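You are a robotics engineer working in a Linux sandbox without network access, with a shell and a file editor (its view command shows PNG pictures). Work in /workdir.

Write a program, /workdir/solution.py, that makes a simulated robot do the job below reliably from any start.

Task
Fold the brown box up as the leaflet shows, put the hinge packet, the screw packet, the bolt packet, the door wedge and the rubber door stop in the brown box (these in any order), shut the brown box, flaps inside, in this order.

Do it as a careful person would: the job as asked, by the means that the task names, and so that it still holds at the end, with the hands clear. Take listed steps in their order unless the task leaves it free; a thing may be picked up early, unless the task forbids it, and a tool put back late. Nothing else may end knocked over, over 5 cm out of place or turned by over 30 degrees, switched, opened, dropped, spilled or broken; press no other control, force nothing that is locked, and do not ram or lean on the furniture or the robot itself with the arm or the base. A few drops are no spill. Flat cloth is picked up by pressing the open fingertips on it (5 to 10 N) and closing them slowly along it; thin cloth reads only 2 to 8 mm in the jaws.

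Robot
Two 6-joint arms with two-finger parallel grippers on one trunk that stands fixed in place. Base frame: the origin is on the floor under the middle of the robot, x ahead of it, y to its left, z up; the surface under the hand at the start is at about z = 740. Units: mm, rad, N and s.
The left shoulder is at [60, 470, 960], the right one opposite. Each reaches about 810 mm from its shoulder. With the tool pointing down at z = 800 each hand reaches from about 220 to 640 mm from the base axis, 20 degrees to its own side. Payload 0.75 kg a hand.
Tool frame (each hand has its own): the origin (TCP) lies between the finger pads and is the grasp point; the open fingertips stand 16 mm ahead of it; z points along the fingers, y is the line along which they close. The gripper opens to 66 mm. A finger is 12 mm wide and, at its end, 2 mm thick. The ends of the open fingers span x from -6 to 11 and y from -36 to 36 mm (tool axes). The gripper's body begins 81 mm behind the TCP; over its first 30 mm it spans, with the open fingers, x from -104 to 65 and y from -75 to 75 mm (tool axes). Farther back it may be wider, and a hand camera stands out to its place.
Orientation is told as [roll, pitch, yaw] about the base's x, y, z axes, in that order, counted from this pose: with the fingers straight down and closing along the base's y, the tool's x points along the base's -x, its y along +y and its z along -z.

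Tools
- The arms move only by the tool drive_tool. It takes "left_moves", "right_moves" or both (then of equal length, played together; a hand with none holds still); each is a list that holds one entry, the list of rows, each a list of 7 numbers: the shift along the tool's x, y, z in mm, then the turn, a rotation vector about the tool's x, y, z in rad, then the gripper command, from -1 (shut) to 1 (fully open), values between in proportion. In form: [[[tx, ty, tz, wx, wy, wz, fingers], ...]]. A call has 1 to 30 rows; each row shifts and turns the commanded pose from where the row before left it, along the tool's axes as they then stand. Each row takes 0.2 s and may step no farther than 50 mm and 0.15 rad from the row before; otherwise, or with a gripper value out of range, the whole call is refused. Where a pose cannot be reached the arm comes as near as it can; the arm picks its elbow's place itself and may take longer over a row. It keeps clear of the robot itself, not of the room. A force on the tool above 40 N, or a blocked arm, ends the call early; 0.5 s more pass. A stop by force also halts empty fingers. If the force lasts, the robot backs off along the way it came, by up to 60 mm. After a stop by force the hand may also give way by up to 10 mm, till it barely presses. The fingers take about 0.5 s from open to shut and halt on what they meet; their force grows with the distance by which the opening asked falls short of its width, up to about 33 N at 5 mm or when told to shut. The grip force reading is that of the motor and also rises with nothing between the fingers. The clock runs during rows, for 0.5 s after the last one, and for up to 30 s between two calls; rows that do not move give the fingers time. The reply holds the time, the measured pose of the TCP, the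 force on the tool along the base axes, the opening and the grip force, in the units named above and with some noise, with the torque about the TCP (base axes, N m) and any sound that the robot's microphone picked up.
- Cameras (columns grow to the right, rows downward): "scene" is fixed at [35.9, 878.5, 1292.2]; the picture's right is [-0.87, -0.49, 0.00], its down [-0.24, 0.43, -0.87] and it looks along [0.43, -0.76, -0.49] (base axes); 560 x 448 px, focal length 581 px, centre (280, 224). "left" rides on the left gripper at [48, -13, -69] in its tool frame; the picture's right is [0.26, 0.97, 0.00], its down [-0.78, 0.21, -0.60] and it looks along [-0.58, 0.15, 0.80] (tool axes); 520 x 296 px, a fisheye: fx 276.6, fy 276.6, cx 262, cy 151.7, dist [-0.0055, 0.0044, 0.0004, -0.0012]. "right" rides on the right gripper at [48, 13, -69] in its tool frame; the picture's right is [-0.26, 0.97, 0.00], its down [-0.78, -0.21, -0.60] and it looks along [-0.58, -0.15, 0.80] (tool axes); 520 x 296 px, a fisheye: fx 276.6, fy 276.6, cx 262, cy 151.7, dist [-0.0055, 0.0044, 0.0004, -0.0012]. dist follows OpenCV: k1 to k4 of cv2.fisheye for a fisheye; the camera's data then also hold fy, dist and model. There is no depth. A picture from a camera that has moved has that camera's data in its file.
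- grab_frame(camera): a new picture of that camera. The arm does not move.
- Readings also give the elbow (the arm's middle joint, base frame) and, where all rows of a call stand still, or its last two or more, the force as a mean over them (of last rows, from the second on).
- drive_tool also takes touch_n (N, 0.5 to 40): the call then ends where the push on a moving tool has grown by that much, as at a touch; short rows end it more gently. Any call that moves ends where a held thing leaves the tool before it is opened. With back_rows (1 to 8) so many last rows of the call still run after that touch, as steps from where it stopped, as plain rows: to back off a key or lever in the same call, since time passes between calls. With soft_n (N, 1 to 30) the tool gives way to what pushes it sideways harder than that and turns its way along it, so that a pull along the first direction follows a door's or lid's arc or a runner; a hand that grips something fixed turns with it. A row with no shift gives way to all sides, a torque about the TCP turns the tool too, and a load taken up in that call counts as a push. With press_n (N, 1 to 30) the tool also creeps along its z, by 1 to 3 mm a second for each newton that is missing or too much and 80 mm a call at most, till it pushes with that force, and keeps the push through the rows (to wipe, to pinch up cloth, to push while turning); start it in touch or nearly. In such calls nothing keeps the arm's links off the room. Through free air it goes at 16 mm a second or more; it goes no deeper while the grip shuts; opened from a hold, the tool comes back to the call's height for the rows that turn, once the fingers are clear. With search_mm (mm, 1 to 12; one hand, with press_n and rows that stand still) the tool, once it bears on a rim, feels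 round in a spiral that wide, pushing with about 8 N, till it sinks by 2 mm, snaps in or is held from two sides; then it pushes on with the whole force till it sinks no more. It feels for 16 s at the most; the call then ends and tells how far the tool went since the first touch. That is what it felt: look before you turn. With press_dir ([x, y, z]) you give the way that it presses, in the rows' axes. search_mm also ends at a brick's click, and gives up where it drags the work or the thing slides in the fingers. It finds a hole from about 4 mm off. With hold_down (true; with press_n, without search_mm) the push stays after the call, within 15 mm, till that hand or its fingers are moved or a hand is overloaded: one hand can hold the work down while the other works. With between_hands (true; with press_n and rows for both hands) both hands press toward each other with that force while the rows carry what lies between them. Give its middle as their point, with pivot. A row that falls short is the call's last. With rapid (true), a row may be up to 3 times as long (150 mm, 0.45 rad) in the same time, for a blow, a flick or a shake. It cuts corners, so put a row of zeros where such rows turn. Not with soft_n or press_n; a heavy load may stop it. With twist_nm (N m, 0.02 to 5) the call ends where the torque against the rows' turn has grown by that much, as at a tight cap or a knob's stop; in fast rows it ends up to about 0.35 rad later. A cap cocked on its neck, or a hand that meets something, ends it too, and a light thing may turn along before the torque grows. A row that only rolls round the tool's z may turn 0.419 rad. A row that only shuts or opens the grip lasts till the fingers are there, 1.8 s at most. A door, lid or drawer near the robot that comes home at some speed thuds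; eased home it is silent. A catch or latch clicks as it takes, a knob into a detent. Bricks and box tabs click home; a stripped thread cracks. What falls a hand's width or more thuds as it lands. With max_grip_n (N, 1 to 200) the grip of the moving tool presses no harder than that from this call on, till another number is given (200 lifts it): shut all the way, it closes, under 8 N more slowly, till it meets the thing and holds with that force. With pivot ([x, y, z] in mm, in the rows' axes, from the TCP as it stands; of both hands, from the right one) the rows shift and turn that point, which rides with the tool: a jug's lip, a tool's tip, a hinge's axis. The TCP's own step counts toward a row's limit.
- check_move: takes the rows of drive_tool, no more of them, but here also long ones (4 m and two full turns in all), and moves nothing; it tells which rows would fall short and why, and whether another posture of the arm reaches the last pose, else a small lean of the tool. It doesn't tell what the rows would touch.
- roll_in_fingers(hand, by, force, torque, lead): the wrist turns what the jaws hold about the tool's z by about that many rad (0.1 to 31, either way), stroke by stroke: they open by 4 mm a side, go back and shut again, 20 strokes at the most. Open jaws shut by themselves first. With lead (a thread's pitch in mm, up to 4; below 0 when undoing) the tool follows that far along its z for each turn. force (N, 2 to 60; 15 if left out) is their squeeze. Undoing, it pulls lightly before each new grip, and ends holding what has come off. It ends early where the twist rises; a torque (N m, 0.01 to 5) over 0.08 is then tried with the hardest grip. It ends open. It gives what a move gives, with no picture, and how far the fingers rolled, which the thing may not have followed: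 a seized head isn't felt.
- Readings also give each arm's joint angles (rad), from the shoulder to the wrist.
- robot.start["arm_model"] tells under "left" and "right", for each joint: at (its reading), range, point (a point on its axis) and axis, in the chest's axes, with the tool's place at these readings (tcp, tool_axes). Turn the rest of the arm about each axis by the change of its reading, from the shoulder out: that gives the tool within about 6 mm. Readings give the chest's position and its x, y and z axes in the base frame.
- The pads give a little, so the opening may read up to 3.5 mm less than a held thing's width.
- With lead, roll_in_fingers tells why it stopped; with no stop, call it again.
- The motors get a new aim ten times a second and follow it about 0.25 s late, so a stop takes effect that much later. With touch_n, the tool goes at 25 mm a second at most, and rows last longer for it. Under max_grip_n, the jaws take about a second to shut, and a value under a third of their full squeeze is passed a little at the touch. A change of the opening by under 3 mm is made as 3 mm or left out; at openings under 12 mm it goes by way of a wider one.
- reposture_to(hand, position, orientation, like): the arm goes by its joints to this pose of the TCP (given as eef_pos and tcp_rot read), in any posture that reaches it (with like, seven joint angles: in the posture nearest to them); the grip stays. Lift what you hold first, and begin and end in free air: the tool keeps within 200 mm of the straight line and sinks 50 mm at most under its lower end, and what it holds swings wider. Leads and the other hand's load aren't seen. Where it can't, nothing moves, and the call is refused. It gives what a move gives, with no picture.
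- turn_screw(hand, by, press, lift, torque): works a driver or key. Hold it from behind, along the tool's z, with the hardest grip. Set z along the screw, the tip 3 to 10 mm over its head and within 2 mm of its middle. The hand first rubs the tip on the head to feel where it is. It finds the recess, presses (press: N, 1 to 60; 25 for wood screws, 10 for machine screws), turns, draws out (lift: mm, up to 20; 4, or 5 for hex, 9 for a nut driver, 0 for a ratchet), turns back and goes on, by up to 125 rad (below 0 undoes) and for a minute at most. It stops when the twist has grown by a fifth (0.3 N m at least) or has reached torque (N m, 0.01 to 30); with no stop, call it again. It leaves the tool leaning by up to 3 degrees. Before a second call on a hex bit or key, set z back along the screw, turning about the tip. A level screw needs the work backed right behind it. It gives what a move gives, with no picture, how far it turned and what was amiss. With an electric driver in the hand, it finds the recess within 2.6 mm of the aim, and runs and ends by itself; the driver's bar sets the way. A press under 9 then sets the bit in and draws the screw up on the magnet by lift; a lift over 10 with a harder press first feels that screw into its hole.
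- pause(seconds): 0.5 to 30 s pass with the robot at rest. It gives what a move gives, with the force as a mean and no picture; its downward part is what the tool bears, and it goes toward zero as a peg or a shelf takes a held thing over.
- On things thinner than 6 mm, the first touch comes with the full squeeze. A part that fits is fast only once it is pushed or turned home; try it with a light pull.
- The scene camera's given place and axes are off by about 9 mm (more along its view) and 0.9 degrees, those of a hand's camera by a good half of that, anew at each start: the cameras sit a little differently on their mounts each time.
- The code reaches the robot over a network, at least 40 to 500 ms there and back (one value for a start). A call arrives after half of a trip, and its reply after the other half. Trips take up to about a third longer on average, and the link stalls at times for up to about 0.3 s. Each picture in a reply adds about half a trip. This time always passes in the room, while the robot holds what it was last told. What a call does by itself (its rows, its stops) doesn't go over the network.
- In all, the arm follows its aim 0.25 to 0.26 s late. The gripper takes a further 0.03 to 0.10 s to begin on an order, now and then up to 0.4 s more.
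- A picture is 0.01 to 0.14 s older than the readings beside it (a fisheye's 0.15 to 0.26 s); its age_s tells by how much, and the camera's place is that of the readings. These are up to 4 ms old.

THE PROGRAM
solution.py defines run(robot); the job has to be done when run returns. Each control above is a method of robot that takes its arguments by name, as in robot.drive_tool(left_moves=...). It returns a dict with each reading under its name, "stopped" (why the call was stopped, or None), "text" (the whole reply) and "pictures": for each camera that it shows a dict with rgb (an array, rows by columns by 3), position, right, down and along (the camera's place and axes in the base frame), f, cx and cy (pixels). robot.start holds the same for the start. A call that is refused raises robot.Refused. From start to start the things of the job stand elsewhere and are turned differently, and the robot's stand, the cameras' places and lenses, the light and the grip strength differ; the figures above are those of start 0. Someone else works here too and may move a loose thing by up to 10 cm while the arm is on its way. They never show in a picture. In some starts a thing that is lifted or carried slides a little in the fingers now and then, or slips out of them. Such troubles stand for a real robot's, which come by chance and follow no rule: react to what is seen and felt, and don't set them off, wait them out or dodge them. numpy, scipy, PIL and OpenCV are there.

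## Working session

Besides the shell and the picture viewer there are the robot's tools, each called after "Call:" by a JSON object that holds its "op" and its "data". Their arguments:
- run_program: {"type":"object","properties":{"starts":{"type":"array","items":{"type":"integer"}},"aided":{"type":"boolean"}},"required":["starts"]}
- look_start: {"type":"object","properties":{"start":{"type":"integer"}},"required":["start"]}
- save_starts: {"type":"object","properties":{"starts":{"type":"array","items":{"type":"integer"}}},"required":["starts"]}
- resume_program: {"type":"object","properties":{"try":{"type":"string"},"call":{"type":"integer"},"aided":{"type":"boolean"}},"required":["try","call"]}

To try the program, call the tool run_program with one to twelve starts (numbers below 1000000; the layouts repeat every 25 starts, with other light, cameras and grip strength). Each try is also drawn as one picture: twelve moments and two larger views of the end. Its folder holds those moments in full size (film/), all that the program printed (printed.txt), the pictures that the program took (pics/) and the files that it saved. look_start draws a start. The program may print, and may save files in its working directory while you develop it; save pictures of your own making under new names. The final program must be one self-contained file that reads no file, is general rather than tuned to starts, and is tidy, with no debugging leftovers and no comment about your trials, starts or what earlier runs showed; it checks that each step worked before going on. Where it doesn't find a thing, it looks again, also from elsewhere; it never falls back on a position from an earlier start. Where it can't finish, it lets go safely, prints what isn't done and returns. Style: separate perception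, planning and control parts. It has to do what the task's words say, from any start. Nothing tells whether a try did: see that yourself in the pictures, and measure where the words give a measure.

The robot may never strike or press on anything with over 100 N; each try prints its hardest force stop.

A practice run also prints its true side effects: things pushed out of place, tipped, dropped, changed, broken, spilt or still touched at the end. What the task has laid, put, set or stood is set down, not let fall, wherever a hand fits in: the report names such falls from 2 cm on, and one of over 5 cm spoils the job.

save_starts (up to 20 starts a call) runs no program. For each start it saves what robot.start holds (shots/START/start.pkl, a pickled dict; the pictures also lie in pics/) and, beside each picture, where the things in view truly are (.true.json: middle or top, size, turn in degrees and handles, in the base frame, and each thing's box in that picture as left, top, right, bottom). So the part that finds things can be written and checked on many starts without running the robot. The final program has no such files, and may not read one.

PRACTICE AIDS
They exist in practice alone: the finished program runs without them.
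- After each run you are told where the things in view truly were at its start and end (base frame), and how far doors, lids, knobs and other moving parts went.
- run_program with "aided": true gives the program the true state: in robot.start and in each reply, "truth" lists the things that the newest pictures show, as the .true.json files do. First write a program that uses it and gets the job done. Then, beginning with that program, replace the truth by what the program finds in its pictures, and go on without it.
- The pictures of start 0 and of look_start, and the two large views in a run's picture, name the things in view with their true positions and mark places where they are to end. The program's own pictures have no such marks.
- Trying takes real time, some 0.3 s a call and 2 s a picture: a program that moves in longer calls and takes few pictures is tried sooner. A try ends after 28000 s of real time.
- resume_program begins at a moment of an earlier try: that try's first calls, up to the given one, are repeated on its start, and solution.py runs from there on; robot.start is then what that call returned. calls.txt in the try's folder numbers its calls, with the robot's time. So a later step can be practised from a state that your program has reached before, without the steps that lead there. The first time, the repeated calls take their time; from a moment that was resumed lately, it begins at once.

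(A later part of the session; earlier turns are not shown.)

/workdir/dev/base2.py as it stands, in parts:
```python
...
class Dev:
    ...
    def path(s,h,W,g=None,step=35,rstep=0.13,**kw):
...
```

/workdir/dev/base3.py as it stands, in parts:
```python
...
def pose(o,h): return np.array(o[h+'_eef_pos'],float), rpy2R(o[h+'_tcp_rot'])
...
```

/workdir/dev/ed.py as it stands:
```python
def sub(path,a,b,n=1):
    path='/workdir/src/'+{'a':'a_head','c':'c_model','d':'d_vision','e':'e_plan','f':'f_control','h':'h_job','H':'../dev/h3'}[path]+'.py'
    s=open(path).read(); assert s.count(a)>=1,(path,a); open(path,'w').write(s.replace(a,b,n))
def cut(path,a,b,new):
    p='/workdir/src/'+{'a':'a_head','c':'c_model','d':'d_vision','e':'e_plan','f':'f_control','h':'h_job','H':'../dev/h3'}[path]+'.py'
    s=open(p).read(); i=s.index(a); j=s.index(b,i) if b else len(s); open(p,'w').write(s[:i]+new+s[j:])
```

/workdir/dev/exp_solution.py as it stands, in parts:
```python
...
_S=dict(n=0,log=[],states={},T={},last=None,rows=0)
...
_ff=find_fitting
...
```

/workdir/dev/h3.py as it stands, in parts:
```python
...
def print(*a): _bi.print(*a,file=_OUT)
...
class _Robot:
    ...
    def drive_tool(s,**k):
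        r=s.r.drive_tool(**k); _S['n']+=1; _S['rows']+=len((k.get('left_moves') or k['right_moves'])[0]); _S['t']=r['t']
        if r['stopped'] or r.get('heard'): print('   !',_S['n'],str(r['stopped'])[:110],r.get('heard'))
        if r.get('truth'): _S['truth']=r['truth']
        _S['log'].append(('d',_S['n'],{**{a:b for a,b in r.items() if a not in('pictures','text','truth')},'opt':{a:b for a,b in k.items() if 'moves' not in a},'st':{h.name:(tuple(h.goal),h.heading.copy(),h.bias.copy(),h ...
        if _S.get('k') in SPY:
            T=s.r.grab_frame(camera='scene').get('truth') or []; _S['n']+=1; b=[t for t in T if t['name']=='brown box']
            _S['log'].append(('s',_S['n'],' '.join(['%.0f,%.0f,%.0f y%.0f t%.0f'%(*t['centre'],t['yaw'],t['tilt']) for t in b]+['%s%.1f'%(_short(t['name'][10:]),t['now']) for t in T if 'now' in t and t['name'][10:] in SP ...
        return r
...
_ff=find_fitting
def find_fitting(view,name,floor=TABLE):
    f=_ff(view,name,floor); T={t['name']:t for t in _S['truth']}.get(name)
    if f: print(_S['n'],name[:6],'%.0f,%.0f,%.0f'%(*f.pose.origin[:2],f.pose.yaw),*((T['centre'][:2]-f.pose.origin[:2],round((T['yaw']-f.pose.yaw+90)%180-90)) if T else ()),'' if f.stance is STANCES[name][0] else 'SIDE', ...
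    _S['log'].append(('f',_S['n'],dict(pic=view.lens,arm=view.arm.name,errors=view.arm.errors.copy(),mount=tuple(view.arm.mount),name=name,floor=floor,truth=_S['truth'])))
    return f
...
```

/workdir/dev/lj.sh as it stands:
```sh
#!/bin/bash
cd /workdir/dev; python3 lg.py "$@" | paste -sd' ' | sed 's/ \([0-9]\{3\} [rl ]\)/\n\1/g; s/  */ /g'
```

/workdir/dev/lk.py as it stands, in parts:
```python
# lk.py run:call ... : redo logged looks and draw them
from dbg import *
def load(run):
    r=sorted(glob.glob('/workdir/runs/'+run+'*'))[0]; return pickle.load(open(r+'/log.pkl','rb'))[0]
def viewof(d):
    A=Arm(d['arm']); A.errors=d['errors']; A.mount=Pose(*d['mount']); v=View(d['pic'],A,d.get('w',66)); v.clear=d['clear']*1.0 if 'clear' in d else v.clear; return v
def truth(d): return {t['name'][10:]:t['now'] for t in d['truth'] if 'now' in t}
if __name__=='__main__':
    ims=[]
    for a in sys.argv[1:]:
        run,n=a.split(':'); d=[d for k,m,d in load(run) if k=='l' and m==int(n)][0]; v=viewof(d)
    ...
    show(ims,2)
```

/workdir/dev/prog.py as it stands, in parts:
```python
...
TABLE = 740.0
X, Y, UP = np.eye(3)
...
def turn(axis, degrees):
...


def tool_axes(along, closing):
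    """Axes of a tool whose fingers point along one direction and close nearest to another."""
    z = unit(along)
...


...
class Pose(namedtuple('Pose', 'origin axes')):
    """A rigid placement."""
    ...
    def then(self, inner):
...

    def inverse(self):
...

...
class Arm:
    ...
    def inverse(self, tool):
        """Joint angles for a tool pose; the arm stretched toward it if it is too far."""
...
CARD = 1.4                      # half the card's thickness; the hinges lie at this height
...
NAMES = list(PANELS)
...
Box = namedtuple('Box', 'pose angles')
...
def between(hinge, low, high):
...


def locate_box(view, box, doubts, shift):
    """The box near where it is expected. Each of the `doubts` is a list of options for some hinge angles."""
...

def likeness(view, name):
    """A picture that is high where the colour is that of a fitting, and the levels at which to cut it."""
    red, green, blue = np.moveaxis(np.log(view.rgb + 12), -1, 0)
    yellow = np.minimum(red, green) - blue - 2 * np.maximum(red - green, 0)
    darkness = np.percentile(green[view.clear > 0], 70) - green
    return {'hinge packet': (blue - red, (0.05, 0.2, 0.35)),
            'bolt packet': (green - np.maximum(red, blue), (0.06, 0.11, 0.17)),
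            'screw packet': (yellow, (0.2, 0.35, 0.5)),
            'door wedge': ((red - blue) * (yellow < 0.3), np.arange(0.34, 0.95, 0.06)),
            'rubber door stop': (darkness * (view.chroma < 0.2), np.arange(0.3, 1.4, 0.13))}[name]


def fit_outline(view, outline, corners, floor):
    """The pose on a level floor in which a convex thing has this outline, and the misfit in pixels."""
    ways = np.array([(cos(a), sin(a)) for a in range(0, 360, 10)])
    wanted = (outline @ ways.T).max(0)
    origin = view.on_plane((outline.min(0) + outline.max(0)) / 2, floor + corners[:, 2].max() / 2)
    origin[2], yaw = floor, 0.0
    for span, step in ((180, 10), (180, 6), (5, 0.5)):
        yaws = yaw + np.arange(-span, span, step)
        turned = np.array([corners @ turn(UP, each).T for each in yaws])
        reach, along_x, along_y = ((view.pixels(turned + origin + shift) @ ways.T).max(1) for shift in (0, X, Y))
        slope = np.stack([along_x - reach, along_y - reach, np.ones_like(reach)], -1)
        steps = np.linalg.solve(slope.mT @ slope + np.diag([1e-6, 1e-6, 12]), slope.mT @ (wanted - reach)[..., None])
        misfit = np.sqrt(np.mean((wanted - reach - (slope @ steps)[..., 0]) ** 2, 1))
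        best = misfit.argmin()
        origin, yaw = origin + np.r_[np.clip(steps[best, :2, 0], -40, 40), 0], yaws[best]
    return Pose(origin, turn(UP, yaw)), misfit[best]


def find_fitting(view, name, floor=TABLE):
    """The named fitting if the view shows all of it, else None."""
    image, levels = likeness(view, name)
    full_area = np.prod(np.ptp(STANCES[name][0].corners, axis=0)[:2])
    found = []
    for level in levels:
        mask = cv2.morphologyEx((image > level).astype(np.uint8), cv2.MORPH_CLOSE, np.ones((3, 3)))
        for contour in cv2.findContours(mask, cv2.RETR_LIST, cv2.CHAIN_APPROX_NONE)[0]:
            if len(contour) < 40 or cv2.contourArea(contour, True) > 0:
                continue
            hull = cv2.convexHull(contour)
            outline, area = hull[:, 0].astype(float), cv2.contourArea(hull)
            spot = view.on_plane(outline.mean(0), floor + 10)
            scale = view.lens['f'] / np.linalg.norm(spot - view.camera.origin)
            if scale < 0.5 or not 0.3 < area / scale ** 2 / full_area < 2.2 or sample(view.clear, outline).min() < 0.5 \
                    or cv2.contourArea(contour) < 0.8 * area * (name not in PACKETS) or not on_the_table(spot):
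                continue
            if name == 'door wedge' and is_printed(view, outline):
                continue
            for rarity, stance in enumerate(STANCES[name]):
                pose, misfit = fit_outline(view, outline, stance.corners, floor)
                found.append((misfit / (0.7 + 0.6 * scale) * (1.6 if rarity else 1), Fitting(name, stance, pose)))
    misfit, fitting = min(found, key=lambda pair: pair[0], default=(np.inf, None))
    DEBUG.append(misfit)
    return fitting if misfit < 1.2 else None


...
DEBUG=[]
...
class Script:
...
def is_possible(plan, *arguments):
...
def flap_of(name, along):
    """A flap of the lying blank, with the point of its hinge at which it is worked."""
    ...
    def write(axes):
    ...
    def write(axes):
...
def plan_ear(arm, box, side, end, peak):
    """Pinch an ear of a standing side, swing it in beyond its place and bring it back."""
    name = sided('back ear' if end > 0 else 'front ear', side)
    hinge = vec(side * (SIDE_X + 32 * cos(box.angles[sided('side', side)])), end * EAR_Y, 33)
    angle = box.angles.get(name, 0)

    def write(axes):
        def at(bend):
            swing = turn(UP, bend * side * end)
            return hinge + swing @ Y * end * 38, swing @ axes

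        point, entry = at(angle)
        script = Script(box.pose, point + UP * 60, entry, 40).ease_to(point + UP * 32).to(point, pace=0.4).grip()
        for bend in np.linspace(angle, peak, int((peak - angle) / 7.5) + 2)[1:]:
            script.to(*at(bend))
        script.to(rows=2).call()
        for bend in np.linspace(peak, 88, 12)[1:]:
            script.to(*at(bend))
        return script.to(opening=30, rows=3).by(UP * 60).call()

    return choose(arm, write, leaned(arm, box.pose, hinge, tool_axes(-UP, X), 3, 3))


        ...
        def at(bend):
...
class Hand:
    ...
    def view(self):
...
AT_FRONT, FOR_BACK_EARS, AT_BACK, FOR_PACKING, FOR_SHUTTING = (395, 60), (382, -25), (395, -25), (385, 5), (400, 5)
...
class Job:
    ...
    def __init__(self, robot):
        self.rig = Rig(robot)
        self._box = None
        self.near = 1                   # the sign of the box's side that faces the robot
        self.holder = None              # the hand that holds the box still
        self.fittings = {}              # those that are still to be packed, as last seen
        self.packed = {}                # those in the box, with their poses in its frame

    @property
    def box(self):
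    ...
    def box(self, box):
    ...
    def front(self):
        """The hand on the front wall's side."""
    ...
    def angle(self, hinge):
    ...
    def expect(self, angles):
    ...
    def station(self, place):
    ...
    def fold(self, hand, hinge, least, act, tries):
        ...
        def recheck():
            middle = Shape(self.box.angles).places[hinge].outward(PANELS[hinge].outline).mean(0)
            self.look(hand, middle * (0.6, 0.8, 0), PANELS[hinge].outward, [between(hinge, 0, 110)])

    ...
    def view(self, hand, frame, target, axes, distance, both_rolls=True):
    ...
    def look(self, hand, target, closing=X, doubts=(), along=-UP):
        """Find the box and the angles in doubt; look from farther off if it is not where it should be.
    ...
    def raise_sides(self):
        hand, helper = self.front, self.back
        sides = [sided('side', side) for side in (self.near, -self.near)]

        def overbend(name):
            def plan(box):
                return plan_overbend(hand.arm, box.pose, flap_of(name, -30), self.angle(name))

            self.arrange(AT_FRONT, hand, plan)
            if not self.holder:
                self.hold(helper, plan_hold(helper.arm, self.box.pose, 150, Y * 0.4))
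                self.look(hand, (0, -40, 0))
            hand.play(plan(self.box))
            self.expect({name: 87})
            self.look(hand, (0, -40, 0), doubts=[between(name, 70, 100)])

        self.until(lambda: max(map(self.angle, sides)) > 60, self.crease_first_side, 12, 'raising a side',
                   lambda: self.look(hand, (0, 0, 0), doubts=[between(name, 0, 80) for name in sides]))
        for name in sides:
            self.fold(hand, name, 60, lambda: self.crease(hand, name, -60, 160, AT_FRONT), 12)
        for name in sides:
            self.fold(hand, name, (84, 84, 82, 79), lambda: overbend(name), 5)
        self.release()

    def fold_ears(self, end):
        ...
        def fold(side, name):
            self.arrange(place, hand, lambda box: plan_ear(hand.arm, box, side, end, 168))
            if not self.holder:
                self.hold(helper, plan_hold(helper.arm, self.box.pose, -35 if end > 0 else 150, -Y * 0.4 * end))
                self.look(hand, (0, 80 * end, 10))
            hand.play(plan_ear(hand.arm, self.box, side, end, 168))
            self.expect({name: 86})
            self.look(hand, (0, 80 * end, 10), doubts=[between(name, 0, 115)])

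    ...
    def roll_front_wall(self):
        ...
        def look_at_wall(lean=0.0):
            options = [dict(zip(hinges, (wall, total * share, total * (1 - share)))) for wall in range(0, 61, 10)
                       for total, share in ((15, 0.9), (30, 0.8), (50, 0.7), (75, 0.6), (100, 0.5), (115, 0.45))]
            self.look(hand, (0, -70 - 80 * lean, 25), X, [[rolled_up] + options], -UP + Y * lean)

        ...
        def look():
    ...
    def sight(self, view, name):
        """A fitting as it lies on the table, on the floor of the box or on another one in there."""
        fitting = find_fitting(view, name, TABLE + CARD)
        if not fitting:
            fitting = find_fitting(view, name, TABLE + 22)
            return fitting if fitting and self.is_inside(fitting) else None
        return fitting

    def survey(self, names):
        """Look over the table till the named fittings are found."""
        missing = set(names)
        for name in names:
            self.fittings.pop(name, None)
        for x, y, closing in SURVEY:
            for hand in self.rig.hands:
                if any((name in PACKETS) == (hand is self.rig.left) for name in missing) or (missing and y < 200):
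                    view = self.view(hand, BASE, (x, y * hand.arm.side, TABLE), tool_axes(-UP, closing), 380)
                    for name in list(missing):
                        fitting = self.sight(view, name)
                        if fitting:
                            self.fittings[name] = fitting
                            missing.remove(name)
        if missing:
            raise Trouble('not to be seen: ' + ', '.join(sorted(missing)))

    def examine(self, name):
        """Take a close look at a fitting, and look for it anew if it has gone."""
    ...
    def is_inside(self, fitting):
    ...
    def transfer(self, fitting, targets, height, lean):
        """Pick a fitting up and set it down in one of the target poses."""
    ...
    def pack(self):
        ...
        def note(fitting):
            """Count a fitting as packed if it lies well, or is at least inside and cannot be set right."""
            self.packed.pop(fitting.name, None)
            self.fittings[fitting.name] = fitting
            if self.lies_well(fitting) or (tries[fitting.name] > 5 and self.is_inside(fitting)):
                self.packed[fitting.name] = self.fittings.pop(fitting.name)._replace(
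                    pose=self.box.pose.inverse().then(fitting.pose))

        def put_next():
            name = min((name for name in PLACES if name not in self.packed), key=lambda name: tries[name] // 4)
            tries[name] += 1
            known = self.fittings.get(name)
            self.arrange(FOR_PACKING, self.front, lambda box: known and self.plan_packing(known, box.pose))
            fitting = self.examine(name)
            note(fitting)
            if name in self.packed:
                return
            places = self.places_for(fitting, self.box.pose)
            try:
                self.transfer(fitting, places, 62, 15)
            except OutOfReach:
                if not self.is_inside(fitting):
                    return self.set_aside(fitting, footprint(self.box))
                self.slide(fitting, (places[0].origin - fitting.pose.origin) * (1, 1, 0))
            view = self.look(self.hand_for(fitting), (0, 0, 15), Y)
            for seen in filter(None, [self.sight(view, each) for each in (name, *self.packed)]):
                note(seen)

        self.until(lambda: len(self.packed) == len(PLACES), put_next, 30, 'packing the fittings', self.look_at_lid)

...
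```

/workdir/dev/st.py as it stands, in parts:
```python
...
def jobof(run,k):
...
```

```bash
cd /workdir; python3 - <<'P'
import sys; sys.path.insert(0,'dev')
from ed import *
cut('d',"def likeness(view, name):","def fit_outline(",'''def standing_out(image, size=81):
    """By how much each pixel of a logarithmic picture exceeds its surroundings."""
    scaled = np.clip((image - np.median(image)) * 100 + 128, 0, 255)
    return (scaled - cv2.medianBlur(scaled.round().astype(np.uint8), size)) / 100


def masks_for(view, name):
    """Where the picture has the colour of a fitting, judged more and less strictly.

    Glare bleaches the wedge to the colour of the card; it then shows by its bright top and its dark ends.
    """
    red, green, blue = np.moveaxis(np.log(view.rgb + 12), -1, 0)
    yellow = np.minimum(red, green) - blue - 2 * np.maximum(red - green, 0)
    darkness = np.percentile(green[view.clear > 0], 70) - green
    image, levels = {'hinge packet': (blue - red, (0.05, 0.2, 0.35)),
                     'bolt packet': (green - np.maximum(red, blue), (0.06, 0.11, 0.17)),
                     'screw packet': (yellow, (0.2, 0.35, 0.5)),
                     'door wedge': ((red - blue) * (yellow < 0.3), np.arange(0.34, 0.95, 0.06)),
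                     'rubber door stop': (darkness * (view.chroma < 0.2), np.arange(0.3, 1.4, 0.13))}[name]
    masks = [image > level for level in levels]
    if name == 'door wedge':
        bright, brown = standing_out(green), standing_out(image)
        masks += [((bright > level) | (brown > 0.1)) & (image > 0.2) for level in (0.01, 0.035, 0.06, 0.09)]
    return [cv2.morphologyEx(mask.astype(np.uint8), cv2.MORPH_CLOSE, np.ones((3, 3))) for mask in masks]


''')
sub('d',"    image, levels = likeness(view, name)\n","")
sub('d',"    for level in levels:\n        mask = cv2.morphologyEx((image > level).astype(np.uint8), cv2.MORPH_CLOSE, np.ones((3, 3)))\n","    for mask in masks_for(view, name):\n")
P
./mk.sh; cd dev; cat > t11.py <<'P'
from lk import *
from multiprocessing import Pool
S=pickle.load(open('wedge.pkl','rb')); M=prog.masks_for
def one(s):
    run,n,d,T=s; v=viewof(d); o=[]
    for cut in (11,99):
        prog.masks_for=lambda v,n:M(v,n)[:cut]
        f=prog.find_fitting(v,'door wedge',TABLE+CARD); m=prog.DEBUG[-1]
        if not f: o.append(('-',m)); continue
        e=np.linalg.norm(f.pose.origin[:2]-T[0][:2]) if T else 99
        ey=abs((T[1]-f.pose.yaw+180)%360-180) if T else 99
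        o.append(('ok' if e<13 and ey<10 else 'BAD %.0f,%.0f e%.0f y%.0f'%(*f.pose.origin[:2],e,ey),m))
    return run,n,bool(T),T and abs(T[0][1])<110,o
R=Pool(2).map(one,S)
from collections import Counter
print(Counter((t,i,o[0][0][:3],o[1][0][:3]) for _,_,t,i,o in R))
for r in R:
    if 'BAD' in r[4][0][0]+r[4][1][0] or (r[3] and r[4][1][0]=='-' and r[1]<500): print(r[0],r[1],r[2],r[3],[(a,round(b,2)) for a,b in r[4]])
P
time python3 t11.py
```

```text
Counter({(True, True, 'ok', 'ok'): 134, (True, False, 'ok', 'ok'): 121, (True, False, '-', '-'): 103, (True, True, '-', '-'): 83, (True, True, '-', 'ok'): 17, (True, False, 'BAD', 'BAD'): 2, (True, False, '-', 'BAD'): 2, (True, True, 'BAD', 'BAD'): 2, (True, False, 'BAD', 'ok'): 1})
063_start13 501 True False [('BAD 440,-421 e14 y2', np.float64(0.32)), ('BAD 440,-421 e14 y2', np.float64(0.28))]
070_start29 82 True False [('BAD 475,-328 e8 y177', np.float64(1.02)), ('ok', np.float64(0.41))]
070_start32 41 True False [('-', inf), ('BAD 434,224 e579 y122', np.float64(0.76))]
070_start49 42 True False [('-', inf), ('BAD 557,181 e591 y70', np.float64(1.15))]
073_start35 483 True True [('-', np.float64(1.48)), ('-', np.float64(1.48))]
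073_start44 466 True True [('-', np.float64(4.08)), ('-', np.float64(1.26))]
073_start46 413 True False [('BAD 405,-420 e14 y1', np.float64(0.34)), ('BAD 405,-420 e14 y1', np.float64(0.28))]
073_start46 487 True True [('-', inf), ('-', np.float64(1.54))]
077_start55 469 True True [('-', np.float64(2.4)), ('-', np.float64(2.4))]
077_start55 471 True True [('-', np.float64(2.33)), ('-', np.float64(2.33))]
077_start62 486 True True [('-', np.float64(3.0)), ('-', np.float64(1.55))]
077_start62 492 True True [('-', inf), ('-', inf)]
077_start62 494 True True [('-', inf), ('-', inf)]
077_start62 496 True True [('-', inf), ('-', inf)]
077_start62 498 True True [('-', inf), ('-', inf)]
077_start68 564 True True [('BAD 427,-37 e1 y175', np.float64(1.15)), ('BAD 427,-37 e1 y175', np.float64(1.15))]
077_start68 579 True True [('BAD 428,-38 e0 y179', np.float64(0.96)), ('BAD 428,-38 e0 y179', np.float64(0.96))]
real	1m40.841s
user	2m34.459s
sys	0m2.024s
```

```bash
cd /workdir; python3 - <<'P'
import sys; sys.path.insert(0,'dev')
from ed import *
sub('d',"def masks_for(view, name):","def masks_for(view, name, on_card):")
sub('d',"    if name == 'door wedge':\n        bright","    if name == 'door wedge' and on_card:\n        bright")
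sub('d',"def find_fitting(view, name, floor=TABLE):","def find_fitting(view, name, floor, on_card=False):")
sub('d',"in masks_for(view, name):","in masks_for(view, name, on_card):")
sub('H',"def find_fitting(view,name,floor=TABLE):\n    f=_ff(view,name,floor);","def find_fitting(view,name,floor,on_card=False):\n    f=_ff(view,name,floor,on_card);")
cut('h',"        fitting = find_fitting(view, name, TABLE + CARD)\n","    def survey(",'''        fitting = find_fitting(view, name, TABLE + CARD)
        if fitting or self.angle('front wall') < 80:
            return fitting
        inside = (find_fitting(view, name, floor, name in self.placed) for floor in (TABLE + CARD, TABLE + 22))
        return next((each for each in inside if each and self.is_inside(each)), None)

''')
sub('h',"        self.packed = {}                # those in the box, with their poses in its frame\n",
"""        self.placed = {}                # those that the fingers have set down in the box, with their poses in its frame
        self.packed = {}                # likewise those that have then been found to lie well
""")
sub('h',"        def put_next():\n",'''        def find(name):
            """Where a fitting is. One that is seen nowhere else lies where the fingers felt it land in the box."""
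            try:
                return self.examine(name)
            except Trouble:
                if name not in self.placed:
                    raise
                print(f'the {name} cannot be made out where it was set down in the box')
                return self.placed[name]._replace(pose=self.box.pose.then(self.placed[name].pose))

        def in_box_frame(fitting):
            return fitting._replace(pose=self.box.pose.inverse().then(fitting.pose))

        def put_next():
''')
sub('h',"""                self.packed[fitting.name] = self.fittings.pop(fitting.name)._replace(
                    pose=self.box.pose.inverse().then(fitting.pose))
""","""                self.packed[fitting.name] = in_box_frame(self.fittings.pop(fitting.name))
""")
sub('h',"            fitting = self.examine(name)\n            note(fitting)\n","            fitting = find(name)\n            note(fitting)\n")
sub('h',"""            try:
                self.transfer(fitting, places, 62, 15)
""","""            self.placed.pop(name, None)
            try:
                self.transfer(fitting, places, 62, 15)
                self.placed[name] = in_box_frame(self.fittings[name])
""")
sub('h',"put_next, 30, 'packing","put_next, 22, 'packing")
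# sides and ears
sub('h',"""            self.expect({name: 87})
            self.look(hand, (0, -40, 0), doubts=[between(name, 70, 100)])
""","""            ears = [name.replace('side', ear) for ear in ('front ear', 'back ear')]
            self.expect({name: 87, **dict.fromkeys(ears, self.angle(ears[0]) - 15)})
            options = [{**side, **dict.fromkeys(ears, ear)} for side in between(name, 70, 100) for ear in (-15, -28, -40)]
            self.look(hand, (0, -40, 0), doubts=[options])
            if self.angle(name) < 82:
                self.look(hand, flap_of(name, -30).hinge * 0.8, Y, [options])
""")
sub('h',"(84, 84, 82, 79), lambda: overbend(name), 5)","(82, 80, 77), lambda: overbend(name), 4)")
sub('h','''        def overbend(name):
''','''        def overbend(name):
            """The ears meet the flat walls on the way and are left splayed."""
''')
sub('h',"self.look(hand, (0, 80 * end, 10), doubts=[between(name, 0, 115)])","self.look(hand, (0, 80 * end, 10), doubts=[between(name, -40, 115)])")
sub('h',"[between(hinge, 0, 110)])","[between(hinge, -40 * ('ear' in hinge), 110)])")
sub('e',"""            swing = turn(UP, bend * side * end)
            return hinge + swing @ Y * end * 38, swing @ axes
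""","""            return hinge + turn(UP, bend * side * end) @ Y * end * 38, turn(UP, max(bend, bend / 4) * side * end) @ axes
""")
P
./mk.sh; cd dev; cat > t9.py <<'P'
from lk import *
from st import jobof
for run in ('077_start52','077_start68','077_start34'):
    out=[]; E={}
    for k,n,d in load(run):
        if k=='l' and d['doubts'] and list(d['doubts'][0][0].values())==[70] and n<260:
            name=list(d['doubts'][0][0])[0]; s=name.split()[0]; ears=[s+' front ear',s+' back ear']
            v=viewof(d); b=Box(Pose(*d['box'][0]),{**d['box'][1],**E,**dict.fromkeys(ears,E.get(ears[0],0)-15)}); T=truth(d); t=time.time()
            f=locate_box(v,b,[[{**side, **dict.fromkeys(ears, ear)} for side in between(name, 70, 100) for ear in (-15, -28, -40)]],d['shift'])
            E.update({e:f.box.angles[e] for e in ears})
            out.append('%d s%.2f %.0f(%.0f) e%.0f,%.0f/%.0f t%.1f'%(n,f.support,f.box.angles[name],d['fit'][1][name],*[f.box.angles[e] for e in ears],T.get(ears[1],99),time.time()-t))
    print(run,' | '.join(out))
for run in ('077_start52','077_start68','077_start34','077_start55'):
  job,L,S=jobof(run,3)
  for end,place,hand in ((1,FOR_BACK_EARS,job.back),(-1,AT_FRONT,job.front)):
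    o=[]
    for ear in (0,-17,-39):
      A={**job.box.angles,**{n:ear for n in NAMES if 'ear' in n}}
      o.append(' '.join(''.join(str(int(is_possible(plan_ear,hand.arm,Box(job.station((place[0]+dx,place[1])),A),side,end,168))) for dx in range(-24,25,8)) for side in (1,-1)))
    print(run,end,' | '.join(o))
  p=job.station(AT_FRONT); print([is_possible(plan_look,job.front.arm,p,flap_of(n,-30).hinge*0.8,tool_axes(-UP,Y),280) for n in ('left side','right side')])
P
python3 t9.py
```

```text
077_start52 186 s0.92 88(70) e-27,-27/-17 t1.5 | 193 s0.96 92(70) e-34,-38/-32 t1.2 | 200 s0.95 96(97) e-40,-42/-39 t1.2 | 207 s0.94 86(85) e-12,-13/-12 t1.3
077_start68 189 s0.88 90(90) e-26,-26/-18 t1.2 | 197 s0.84 86(86) e-12,-12/-11 t1.3 | 199 s0.87 87(86) e-11,-15/-11 t1.4
077_start34 157 s0.93 87(88) e-16,-15/-15 t1.1 | 164 s0.88 86(86) e-13,-13/-12 t1.2
077_start52 1 1111110 1111111 | 1111110 0111111 | 1111000 0001111
077_start52 -1 1111111 1111111 | 1111111 1111111 | 1111110 0111111
[True, True]
077_start68 1 0111111 1111110 | 0011111 1111110 | 0000111 1111000
077_start68 -1 1111111 1111111 | 0111111 1111111 | 0001111 1111110
[True, True]
077_start34 1 0111111 1111110 | 0011111 1111110 | 0000111 1111000
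077_start34 -1 1111111 1111111 | 0111111 1111111 | 0001111 1111110
[True, True]
077_start55 1 1111110 0111111 | 1111110 0011111 | 1111000 0000111
077_start55 -1 1111111 1111111 | 1111111 0111111 | 1111110 0011111
[True, True]
```

```bash
cd /workdir; for d in runs/077_*; do echo -n "$(basename $d): "; awk '/== 5/{p=1} /== 6/{p=0} p' $d/out.txt | grep -E "\*fw|!" | sed 's/.* s\([01]\.[0-9]*\)\/[0-9]* //; s/ r[fb]e.*//; s/ fle.*//; s/\*[a-z]* //g; s/  *! //; s/the commanded.*//' | tail -n +3| cut -c1-60 | paste -sd'|'; done | cut -c1-330; awk '/== 2/{p=1} /== 3/{p=0} p' runs/077_start74/out.txt | cut -c1-120 | head -12;  dev/lj.sh 077_start47 290 345 l | cut -c1-140
```

```text
077_start31: 4/-0 28/10 5/34|23/23 38/? 63/?|90/90 88/71 93/108|340 None click, click|90/90 89/81 93/98
077_start34: -0/-0 19/20 5/4|27/26 42/? 21/?|90/90 88/79 93/100|330 None click, click|90/89 90/89 94/90
077_start47: 300 stopped in row 2 (left hand): the force on the tool pass|-1/-0 23/23 7/7|-9/-0 46/39 16/8|24/25 42/? 27/?|375 stopped in row 11 (left hand): the held thing left the t|90/90 88/79 93/100|404 None click, click|89/89 90/90 94/89
077_start50: -0/-0 19/19 5/5|49/27 14/? 3/?|44/45 47/56 46/30|90/90 88/80 93/99|424 None click, click|89/89 90/87 94/92
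077_start51: -0/-0 19/19 4/5|28/27 43/? 21/?|314 stopped in row 11 (left hand): the held thing left the t|90/90 87/78 93/102|347 None click, click|90/89 89/89 93/90
077_start52: 
077_start55: -1/-0 21/13 7/13|28/28 43/? 30/?|90/90 88/79 93/100|338 None click, click|90/89 92/89 94/90
077_start58: -1/-0 24/16 7/15|28/27 42/? 27/?|333 stopped in row 11 (left hand): the held thing left the t|90/90 87/76 93/102|366 None click, click|90/89 90/89 94/90
077_start62: -0/-0 18/20 5/-0|28/27 42/? 20/?|317 stopped in row 11 (left hand): the held thing left the t|90/90 88/80 93/99|350 None click, click|90/89 90/89 94/90
077_start66: -2/-0 25/21 7/6|28/26 54/? 66/?|303 stopped in row 11 (left hand): the held thing left the t|90/90 87/78 93/101|334 None click, click|89/89 90/89 93/90
077_start68: -1/-0 26/14 9/21|26/25 47/? 27/20|343 stopped in row 11 (left hand): the held thing left the t|353 stopped in row 10 (left hand): the held thing left the t|90/90 87/70 93/108|90/90 87/70 93/108|90/90 87/70 93/107|90/90 88/75 93/104|409 None click, click|89/89 90/87 93/92
077_start74: -1/-0 33/14 9/28|27/26 41/? 27/?|331 stopped in row 11 (left hand): the held thing left the t|90/90 88/77 93/102|362 None click, click|89/89 90/89 94/90
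== 2 raise the sides call 76 t 203.2 real 481 cpu 59
87 l 463,35,165 d[-3.  2.] 0 s0.98/196 *rs 23/20
   ! 94 stopped in row 2 (left hand): the force on the tool passed its limit at 40 N (the readings are from after the  N
raising a side: stopped in row 2 (left hand): the force on the tool passed its limit at 40 N (the readings are from afte
100 l 478,22,163 d[-3.  4.] 0 s0.97/159 *rs 26/32 *ls 0/0
110 l 477,25,163 d[-1.  1.] -0 s0.98/169 *rs 47/46
118 l 483,24,164 d[-4.  2.] 0 s0.99/87 *rs 69/70
124 l 392,59,180 d[-2.  4.] 0 s0.96/142 
133 l 391,55,-179 d[-2.  5.] 0 s0.98/152 *ls 13/13
144 l 380,54,-178 d[-2.  4.] 0 s0.96/126 *ls 26/26
154 l 375,52,-177 d[-2.  4.] 0 s0.96/123 *ls 38/37
163 l 372,52,-177 d[-2.  3.] 0 s0.97/128 *ls 71/70
290 l [1 -182 2] [1 -116 2] z[0 0] F[1 -2 28] w65.9 g0 -> 396,62,741 y-180 t0 iw5.1 wt16.3 fw-0.2
292 l [1 -177 2] [1 -116 2] z[0 -0] F[4 -7 26] w61.6 g9 -> 396,62,741 y-180 t0 iw5.6 wt16.4 fw-0.2
294 l [0 -173 17] [-0 -116 2] z[0 -14] F[8 -13 28] w59.0 g8 -> 396,62,741 y-180 t0 iw12.5 wt29.1 fw-0.2
296 l [-0 -164 29] [-0 -115 3] z[-0 -28] F[8 -12 26] w55.4 g9 -> 396,62,742 y-180 t0 iw19.0 wt41.8 fw-0.2
298 l [-1 -156 35] [-1 -114 3] z[-0 -38] F[7 -10 25] w52.2 g9 -> 396,61,742 y-180 t0 iw21.3 wt52.2 fw-0.2
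300 l [-1 -151 31] [-1 -117 4] z[-0 -38] F[2 -2 3] w43.6 g4 stopped in row 2 (left hand): the force on the tool passed i -> 397,48,742 y-180
302 l [-4 -145 103] [-4 -93 62] z[-0 -38] F[0 -2 -4] w65.9 g0 -> 399,43,742 y180 t0 iw6.9 wt23.1 fw-0.0
304 l [-4 -145 110] [-4 -93 69] z[-0 -38] F[1 -0 -4] w65.9 g0 -> 399,43,742 y180 t0 iw6.9 wt23.1 fw-0.0
306 l [60 -378 228] [60 -312 228] z[1 0] F[-5 2 1] w65.9 g0 -> 399,43,742 y180 t0 iw6.9 wt23.1 fw-0.0
308 l [61 -378 227] [60 -312 227] z[0 0] F[-6 2 1] w65.9 g0 -> 399,43,742 y180 t0 iw6.9 wt23.1 fw-0.0
310 l [-8 -129 195] [58 -128 195] z[0 0] F[5 -5 -1] w65.9 g0 -> 399,43,742 y180 t0 iw6.9 wt23.1 fw-0.0
312 look [399. 40.5 738.9] 179 {'front wall': -1, 'wall top': 23, 'inner wall': 7}
313 l [0 -183 35] [-0 -117 35] z[0 0] F[-2 1 2] w65.9 g0 -> 399,43,742 y180 t0 iw6.9 wt23.1 fw-0.0
315 l [1 -183 2] [1 -117 2] z[0 0] F[0 -0 26] w65.9 g0 -> 399,43,742 y180 t0 iw6.9 wt23.1 fw-0.2
317 l [1 -172 2] [1 -117 2] z[-0 0] F[2 -5 22] w54.4 g2 -> 399,43,741 y180 t0 iw9.9 wt28.1 fw-0.2
319 l [1 -160 13] [0 -117 3] z[-0 -14] F[5 -9 24] w44.6 g0 -> 399,43,741 y180 t0 iw16.4 wt47.2 fw-0.1
321 l [0 -152 21] [-0 -117 3] z[-0 -27] F[7 -12 27] w39.6 g0 -> 399,43,741 y180 t0 iw19.6 wt63.0 fw-0.1
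323 l [0 -147 27] [-0 -116 4] z[-0 -37] F[10 -15 29] w38.9 g0 -> 399,43,741 y180 t0 iw19.6 wt72.5 fw-0.2
325 l [2 -183 74] [1 -118 69] z[0 -4] F[1 -1 -3] w65.5 g0 -> 400,40,742 y-180 t0 iw8.3 wt38.6 fw-0.0
327 l [-5 -242 145] [61 -242 146] z[0 17] F[-5 4 -1] w65.5 g0 -> 400,40,742 y-180 t0 iw8.3 wt38.6 fw-0.0
329 look [399.2 38. 738.3] 179 {'front wall': -9, 'wall top': 46, 'inner wall': 16}
330 l [86 -3 61] [130 -3 60] z[-1 -1] F[1 -2 2] w43.6 g0 -> 400,40,742 y-180 t0 fw-0.0 wt38.6 iw8.3
332 l [85 -1 63] [128 -1 62] z[-1 -0] F[4 -7 1] w43.6 g0 -> 400,40,742 y-180 t0 fw-0.0 wt38.6 iw8.3
334 l [106 -1 26] [108 -1 26] z[-1 0] F[1 -0 4] w1.8 g33 -> 400,41,741 y-180 t0 fw0.1 wt38.5 iw8.3
336 l [89 -23 92] [133 -23 92] z[-1 0] F[1 -0 -4] w43.9 g0 -> 395,63,742 y-179 t0 fw0.1 wt38.4 iw8.3
338 l [-0 -107 173] [66 -106 173] z[0 0] F[1 -0 -4] w65.9 g0 -> 395,63,742 y-179 t0 iw8.3 fw0.1 wt38.4
340 look [396.3 59.4 740. ] -180 {}
341 l [57 -371 226] [57 -305 228] z[0 1] F[-6 1 2] w65.9 g0 -> 395,63,742 y-179 t0 iw8.3 wt38.4 fw0.1
343 l [59 -372 226] [58 -306 227] z[1 1] F[-4 2 0] w65.9 g0 -> 395,63,742 y-179 t0 fw0.1
345 l [59 -372 226] [59 -306 227] z[1 1] F[-5 1 0] w65.9 g0 -> 395,63,742 y-179 t0 fw0.1
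```

```bash
cd /workdir; python3 - <<'P'
import sys; sys.path.insert(0,'dev')
from ed import *
sub('e',"    angle = box.angles.get(name, 0)\n\n    def write(axes):\n        def at(bend):\n            return hinge + turn(UP","    angle = box.angles.get(name, 0)\n    angle = angle if angle > 0 else min(0, angle + 14)          # the open fingers take in a slightly splayed ear\n\n    def write(axes):\n        def at(bend):\n            return hinge + turn(UP")
sub('h',"""                       for total, share in ((15, 0.9), (30, 0.8), (50, 0.7), (75, 0.6), (100, 0.5), (115, 0.45))]
""","""                       for total, share in ((20, 0.8), (40, 0.8), (55, 0.7), (70, 0.7), (85, 0.6), (100, 0.5), (115, 0.45))
                       if total > 50 or not wall]
""")
sub('H',"        r=s.r.drive_tool(**k); _S['n']+=1;","        if _time.time()-_S.setdefault('t0',_time.time())>3800: raise RuntimeError('too long')\n        r=s.r.drive_tool(**k); _S['n']+=1;")
P
./mk.sh; cd dev; cat > t9.py <<'P'
from lk import *
hinges = ('front wall', 'wall top', 'inner wall'); rolled_up = dict(zip(hinges, (90, 87, 93)))
options = [dict(zip(hinges, (wall, total * share, total * (1 - share)))) for wall in range(0, 61, 10)
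                       for total, share in ((20, 0.8), (40, 0.8), (55, 0.7), (70, 0.7), (85, 0.6), (100, 0.5), (115, 0.45))
                       if total > 50 or not wall]
for r in sorted(glob.glob('/workdir/runs/077_*')):
    run=r.split('/')[-1]; out=[]
    for k,n,d in load(run):
        if k=='l' and d['doubts'] and d['doubts'][0][0].get('front wall')==90 and d['box'][1].get('front wall',0)<80 or (k=='l' and run[-2:]=='50' and d['doubts'] and d['doubts'][0][0].get('front wall')==90):
            f=locate_box(viewof(d),Box(Pose(*d['box'][0]),d['box'][1]),[[rolled_up]+options],d['shift']); T=truth(d)
            out.append('%d s%.2f '%(n,f.support)+' '.join('%.0f/%.0f'%(f.box.angles[h],T.get(h,-1)) for h in hinges))
    print(run,' | '.join(out))
P
python3 t9.py; cd ..; ./mk.sh h3
```

```text
077_start31 308 s1.00 24/23 40/-1 32/-1
077_start34 296 s1.00 27/26 43/-1 20/-1
077_start47 312 s0.98 1/-0 20/23 8/7 | 368 s0.96 24/25 43/-1 27/-1
077_start50 319 s0.98 28/27 45/-1 21/-1 | 362 s0.98 44/45 47/56 46/30 | 419 s0.98 90/90 88/80 93/99 | 428 s0.98 89/89 90/87 94/92
077_start51 307 s1.00 27/27 44/-1 20/-1
077_start52 
077_start55 302 s0.96 29/28 48/-1 19/-1
077_start58 324 s1.00 28/27 48/-1 20/-1
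077_start62 310 s1.00 28/27 43/-1 19/-1
077_start66 296 s0.99 27/26 44/-1 20/-1
077_start68 336 s1.00 26/25 48/-1 24/20
077_start74 322 s0.99 28/26 44/-1 21/-1
```

```bash
cd /workdir; ls; cat mk.sh; wc -l src/* dev/h3.py solution.py; ls -d runs/* | tail -14
```

```text
__pycache__
dev
mk.sh
mont.py
pics
pp.sh
pq.sh
pr.sh
ps.sh
runs
shots
show.py
solution.py
src
start0
v
#!/bin/bash
# mk.sh [harness] [python settings] [run folder pattern] [stage]
cd /workdir; cat src/*.py > dev/prog.py; cp dev/prog.py solution.py
if [ -n "$1" ]; then
 cat dev/$1.py >> solution.py; echo -e "CHEAT=False; UPTO=99; SKIP=(); STATE=None\n$2" >> solution.py
 [ -n "$3" ] && python3 - "$3" "$4" <<'P'
import sys,glob,pickle,base64
r=sorted(glob.glob('/workdir/runs/'+sys.argv[1]+'*'))[0]; k=int(sys.argv[2]); n,b,*x=pickle.load(open(r+'/log.pkl','rb'))[1][k if k<20 else 1000+k]; k=x[0] if x else k
open('/workdir/solution.py','a').write('STATE=(%d,%d,%r)\n'%(k,n,base64.b64encode(b))); print(r,'call',n)
P
fi
python3 -m py_compile solution.py
   203 src/a_head.py
   173 src/c_model.py
   417 src/d_vision.py
   710 src/e_plan.py
   234 src/f_control.py
   725 src/h_job.py
    98 dev/h3.py
  2562 solution.py
  5122 total
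runs/075_start49
runs/076_start49
runs/077_start31
runs/077_start34
runs/077_start47
runs/077_start50
runs/077_start51
runs/077_start52
runs/077_start55
runs/077_start58
runs/077_start62
runs/077_start66
runs/077_start68
runs/077_start74
```

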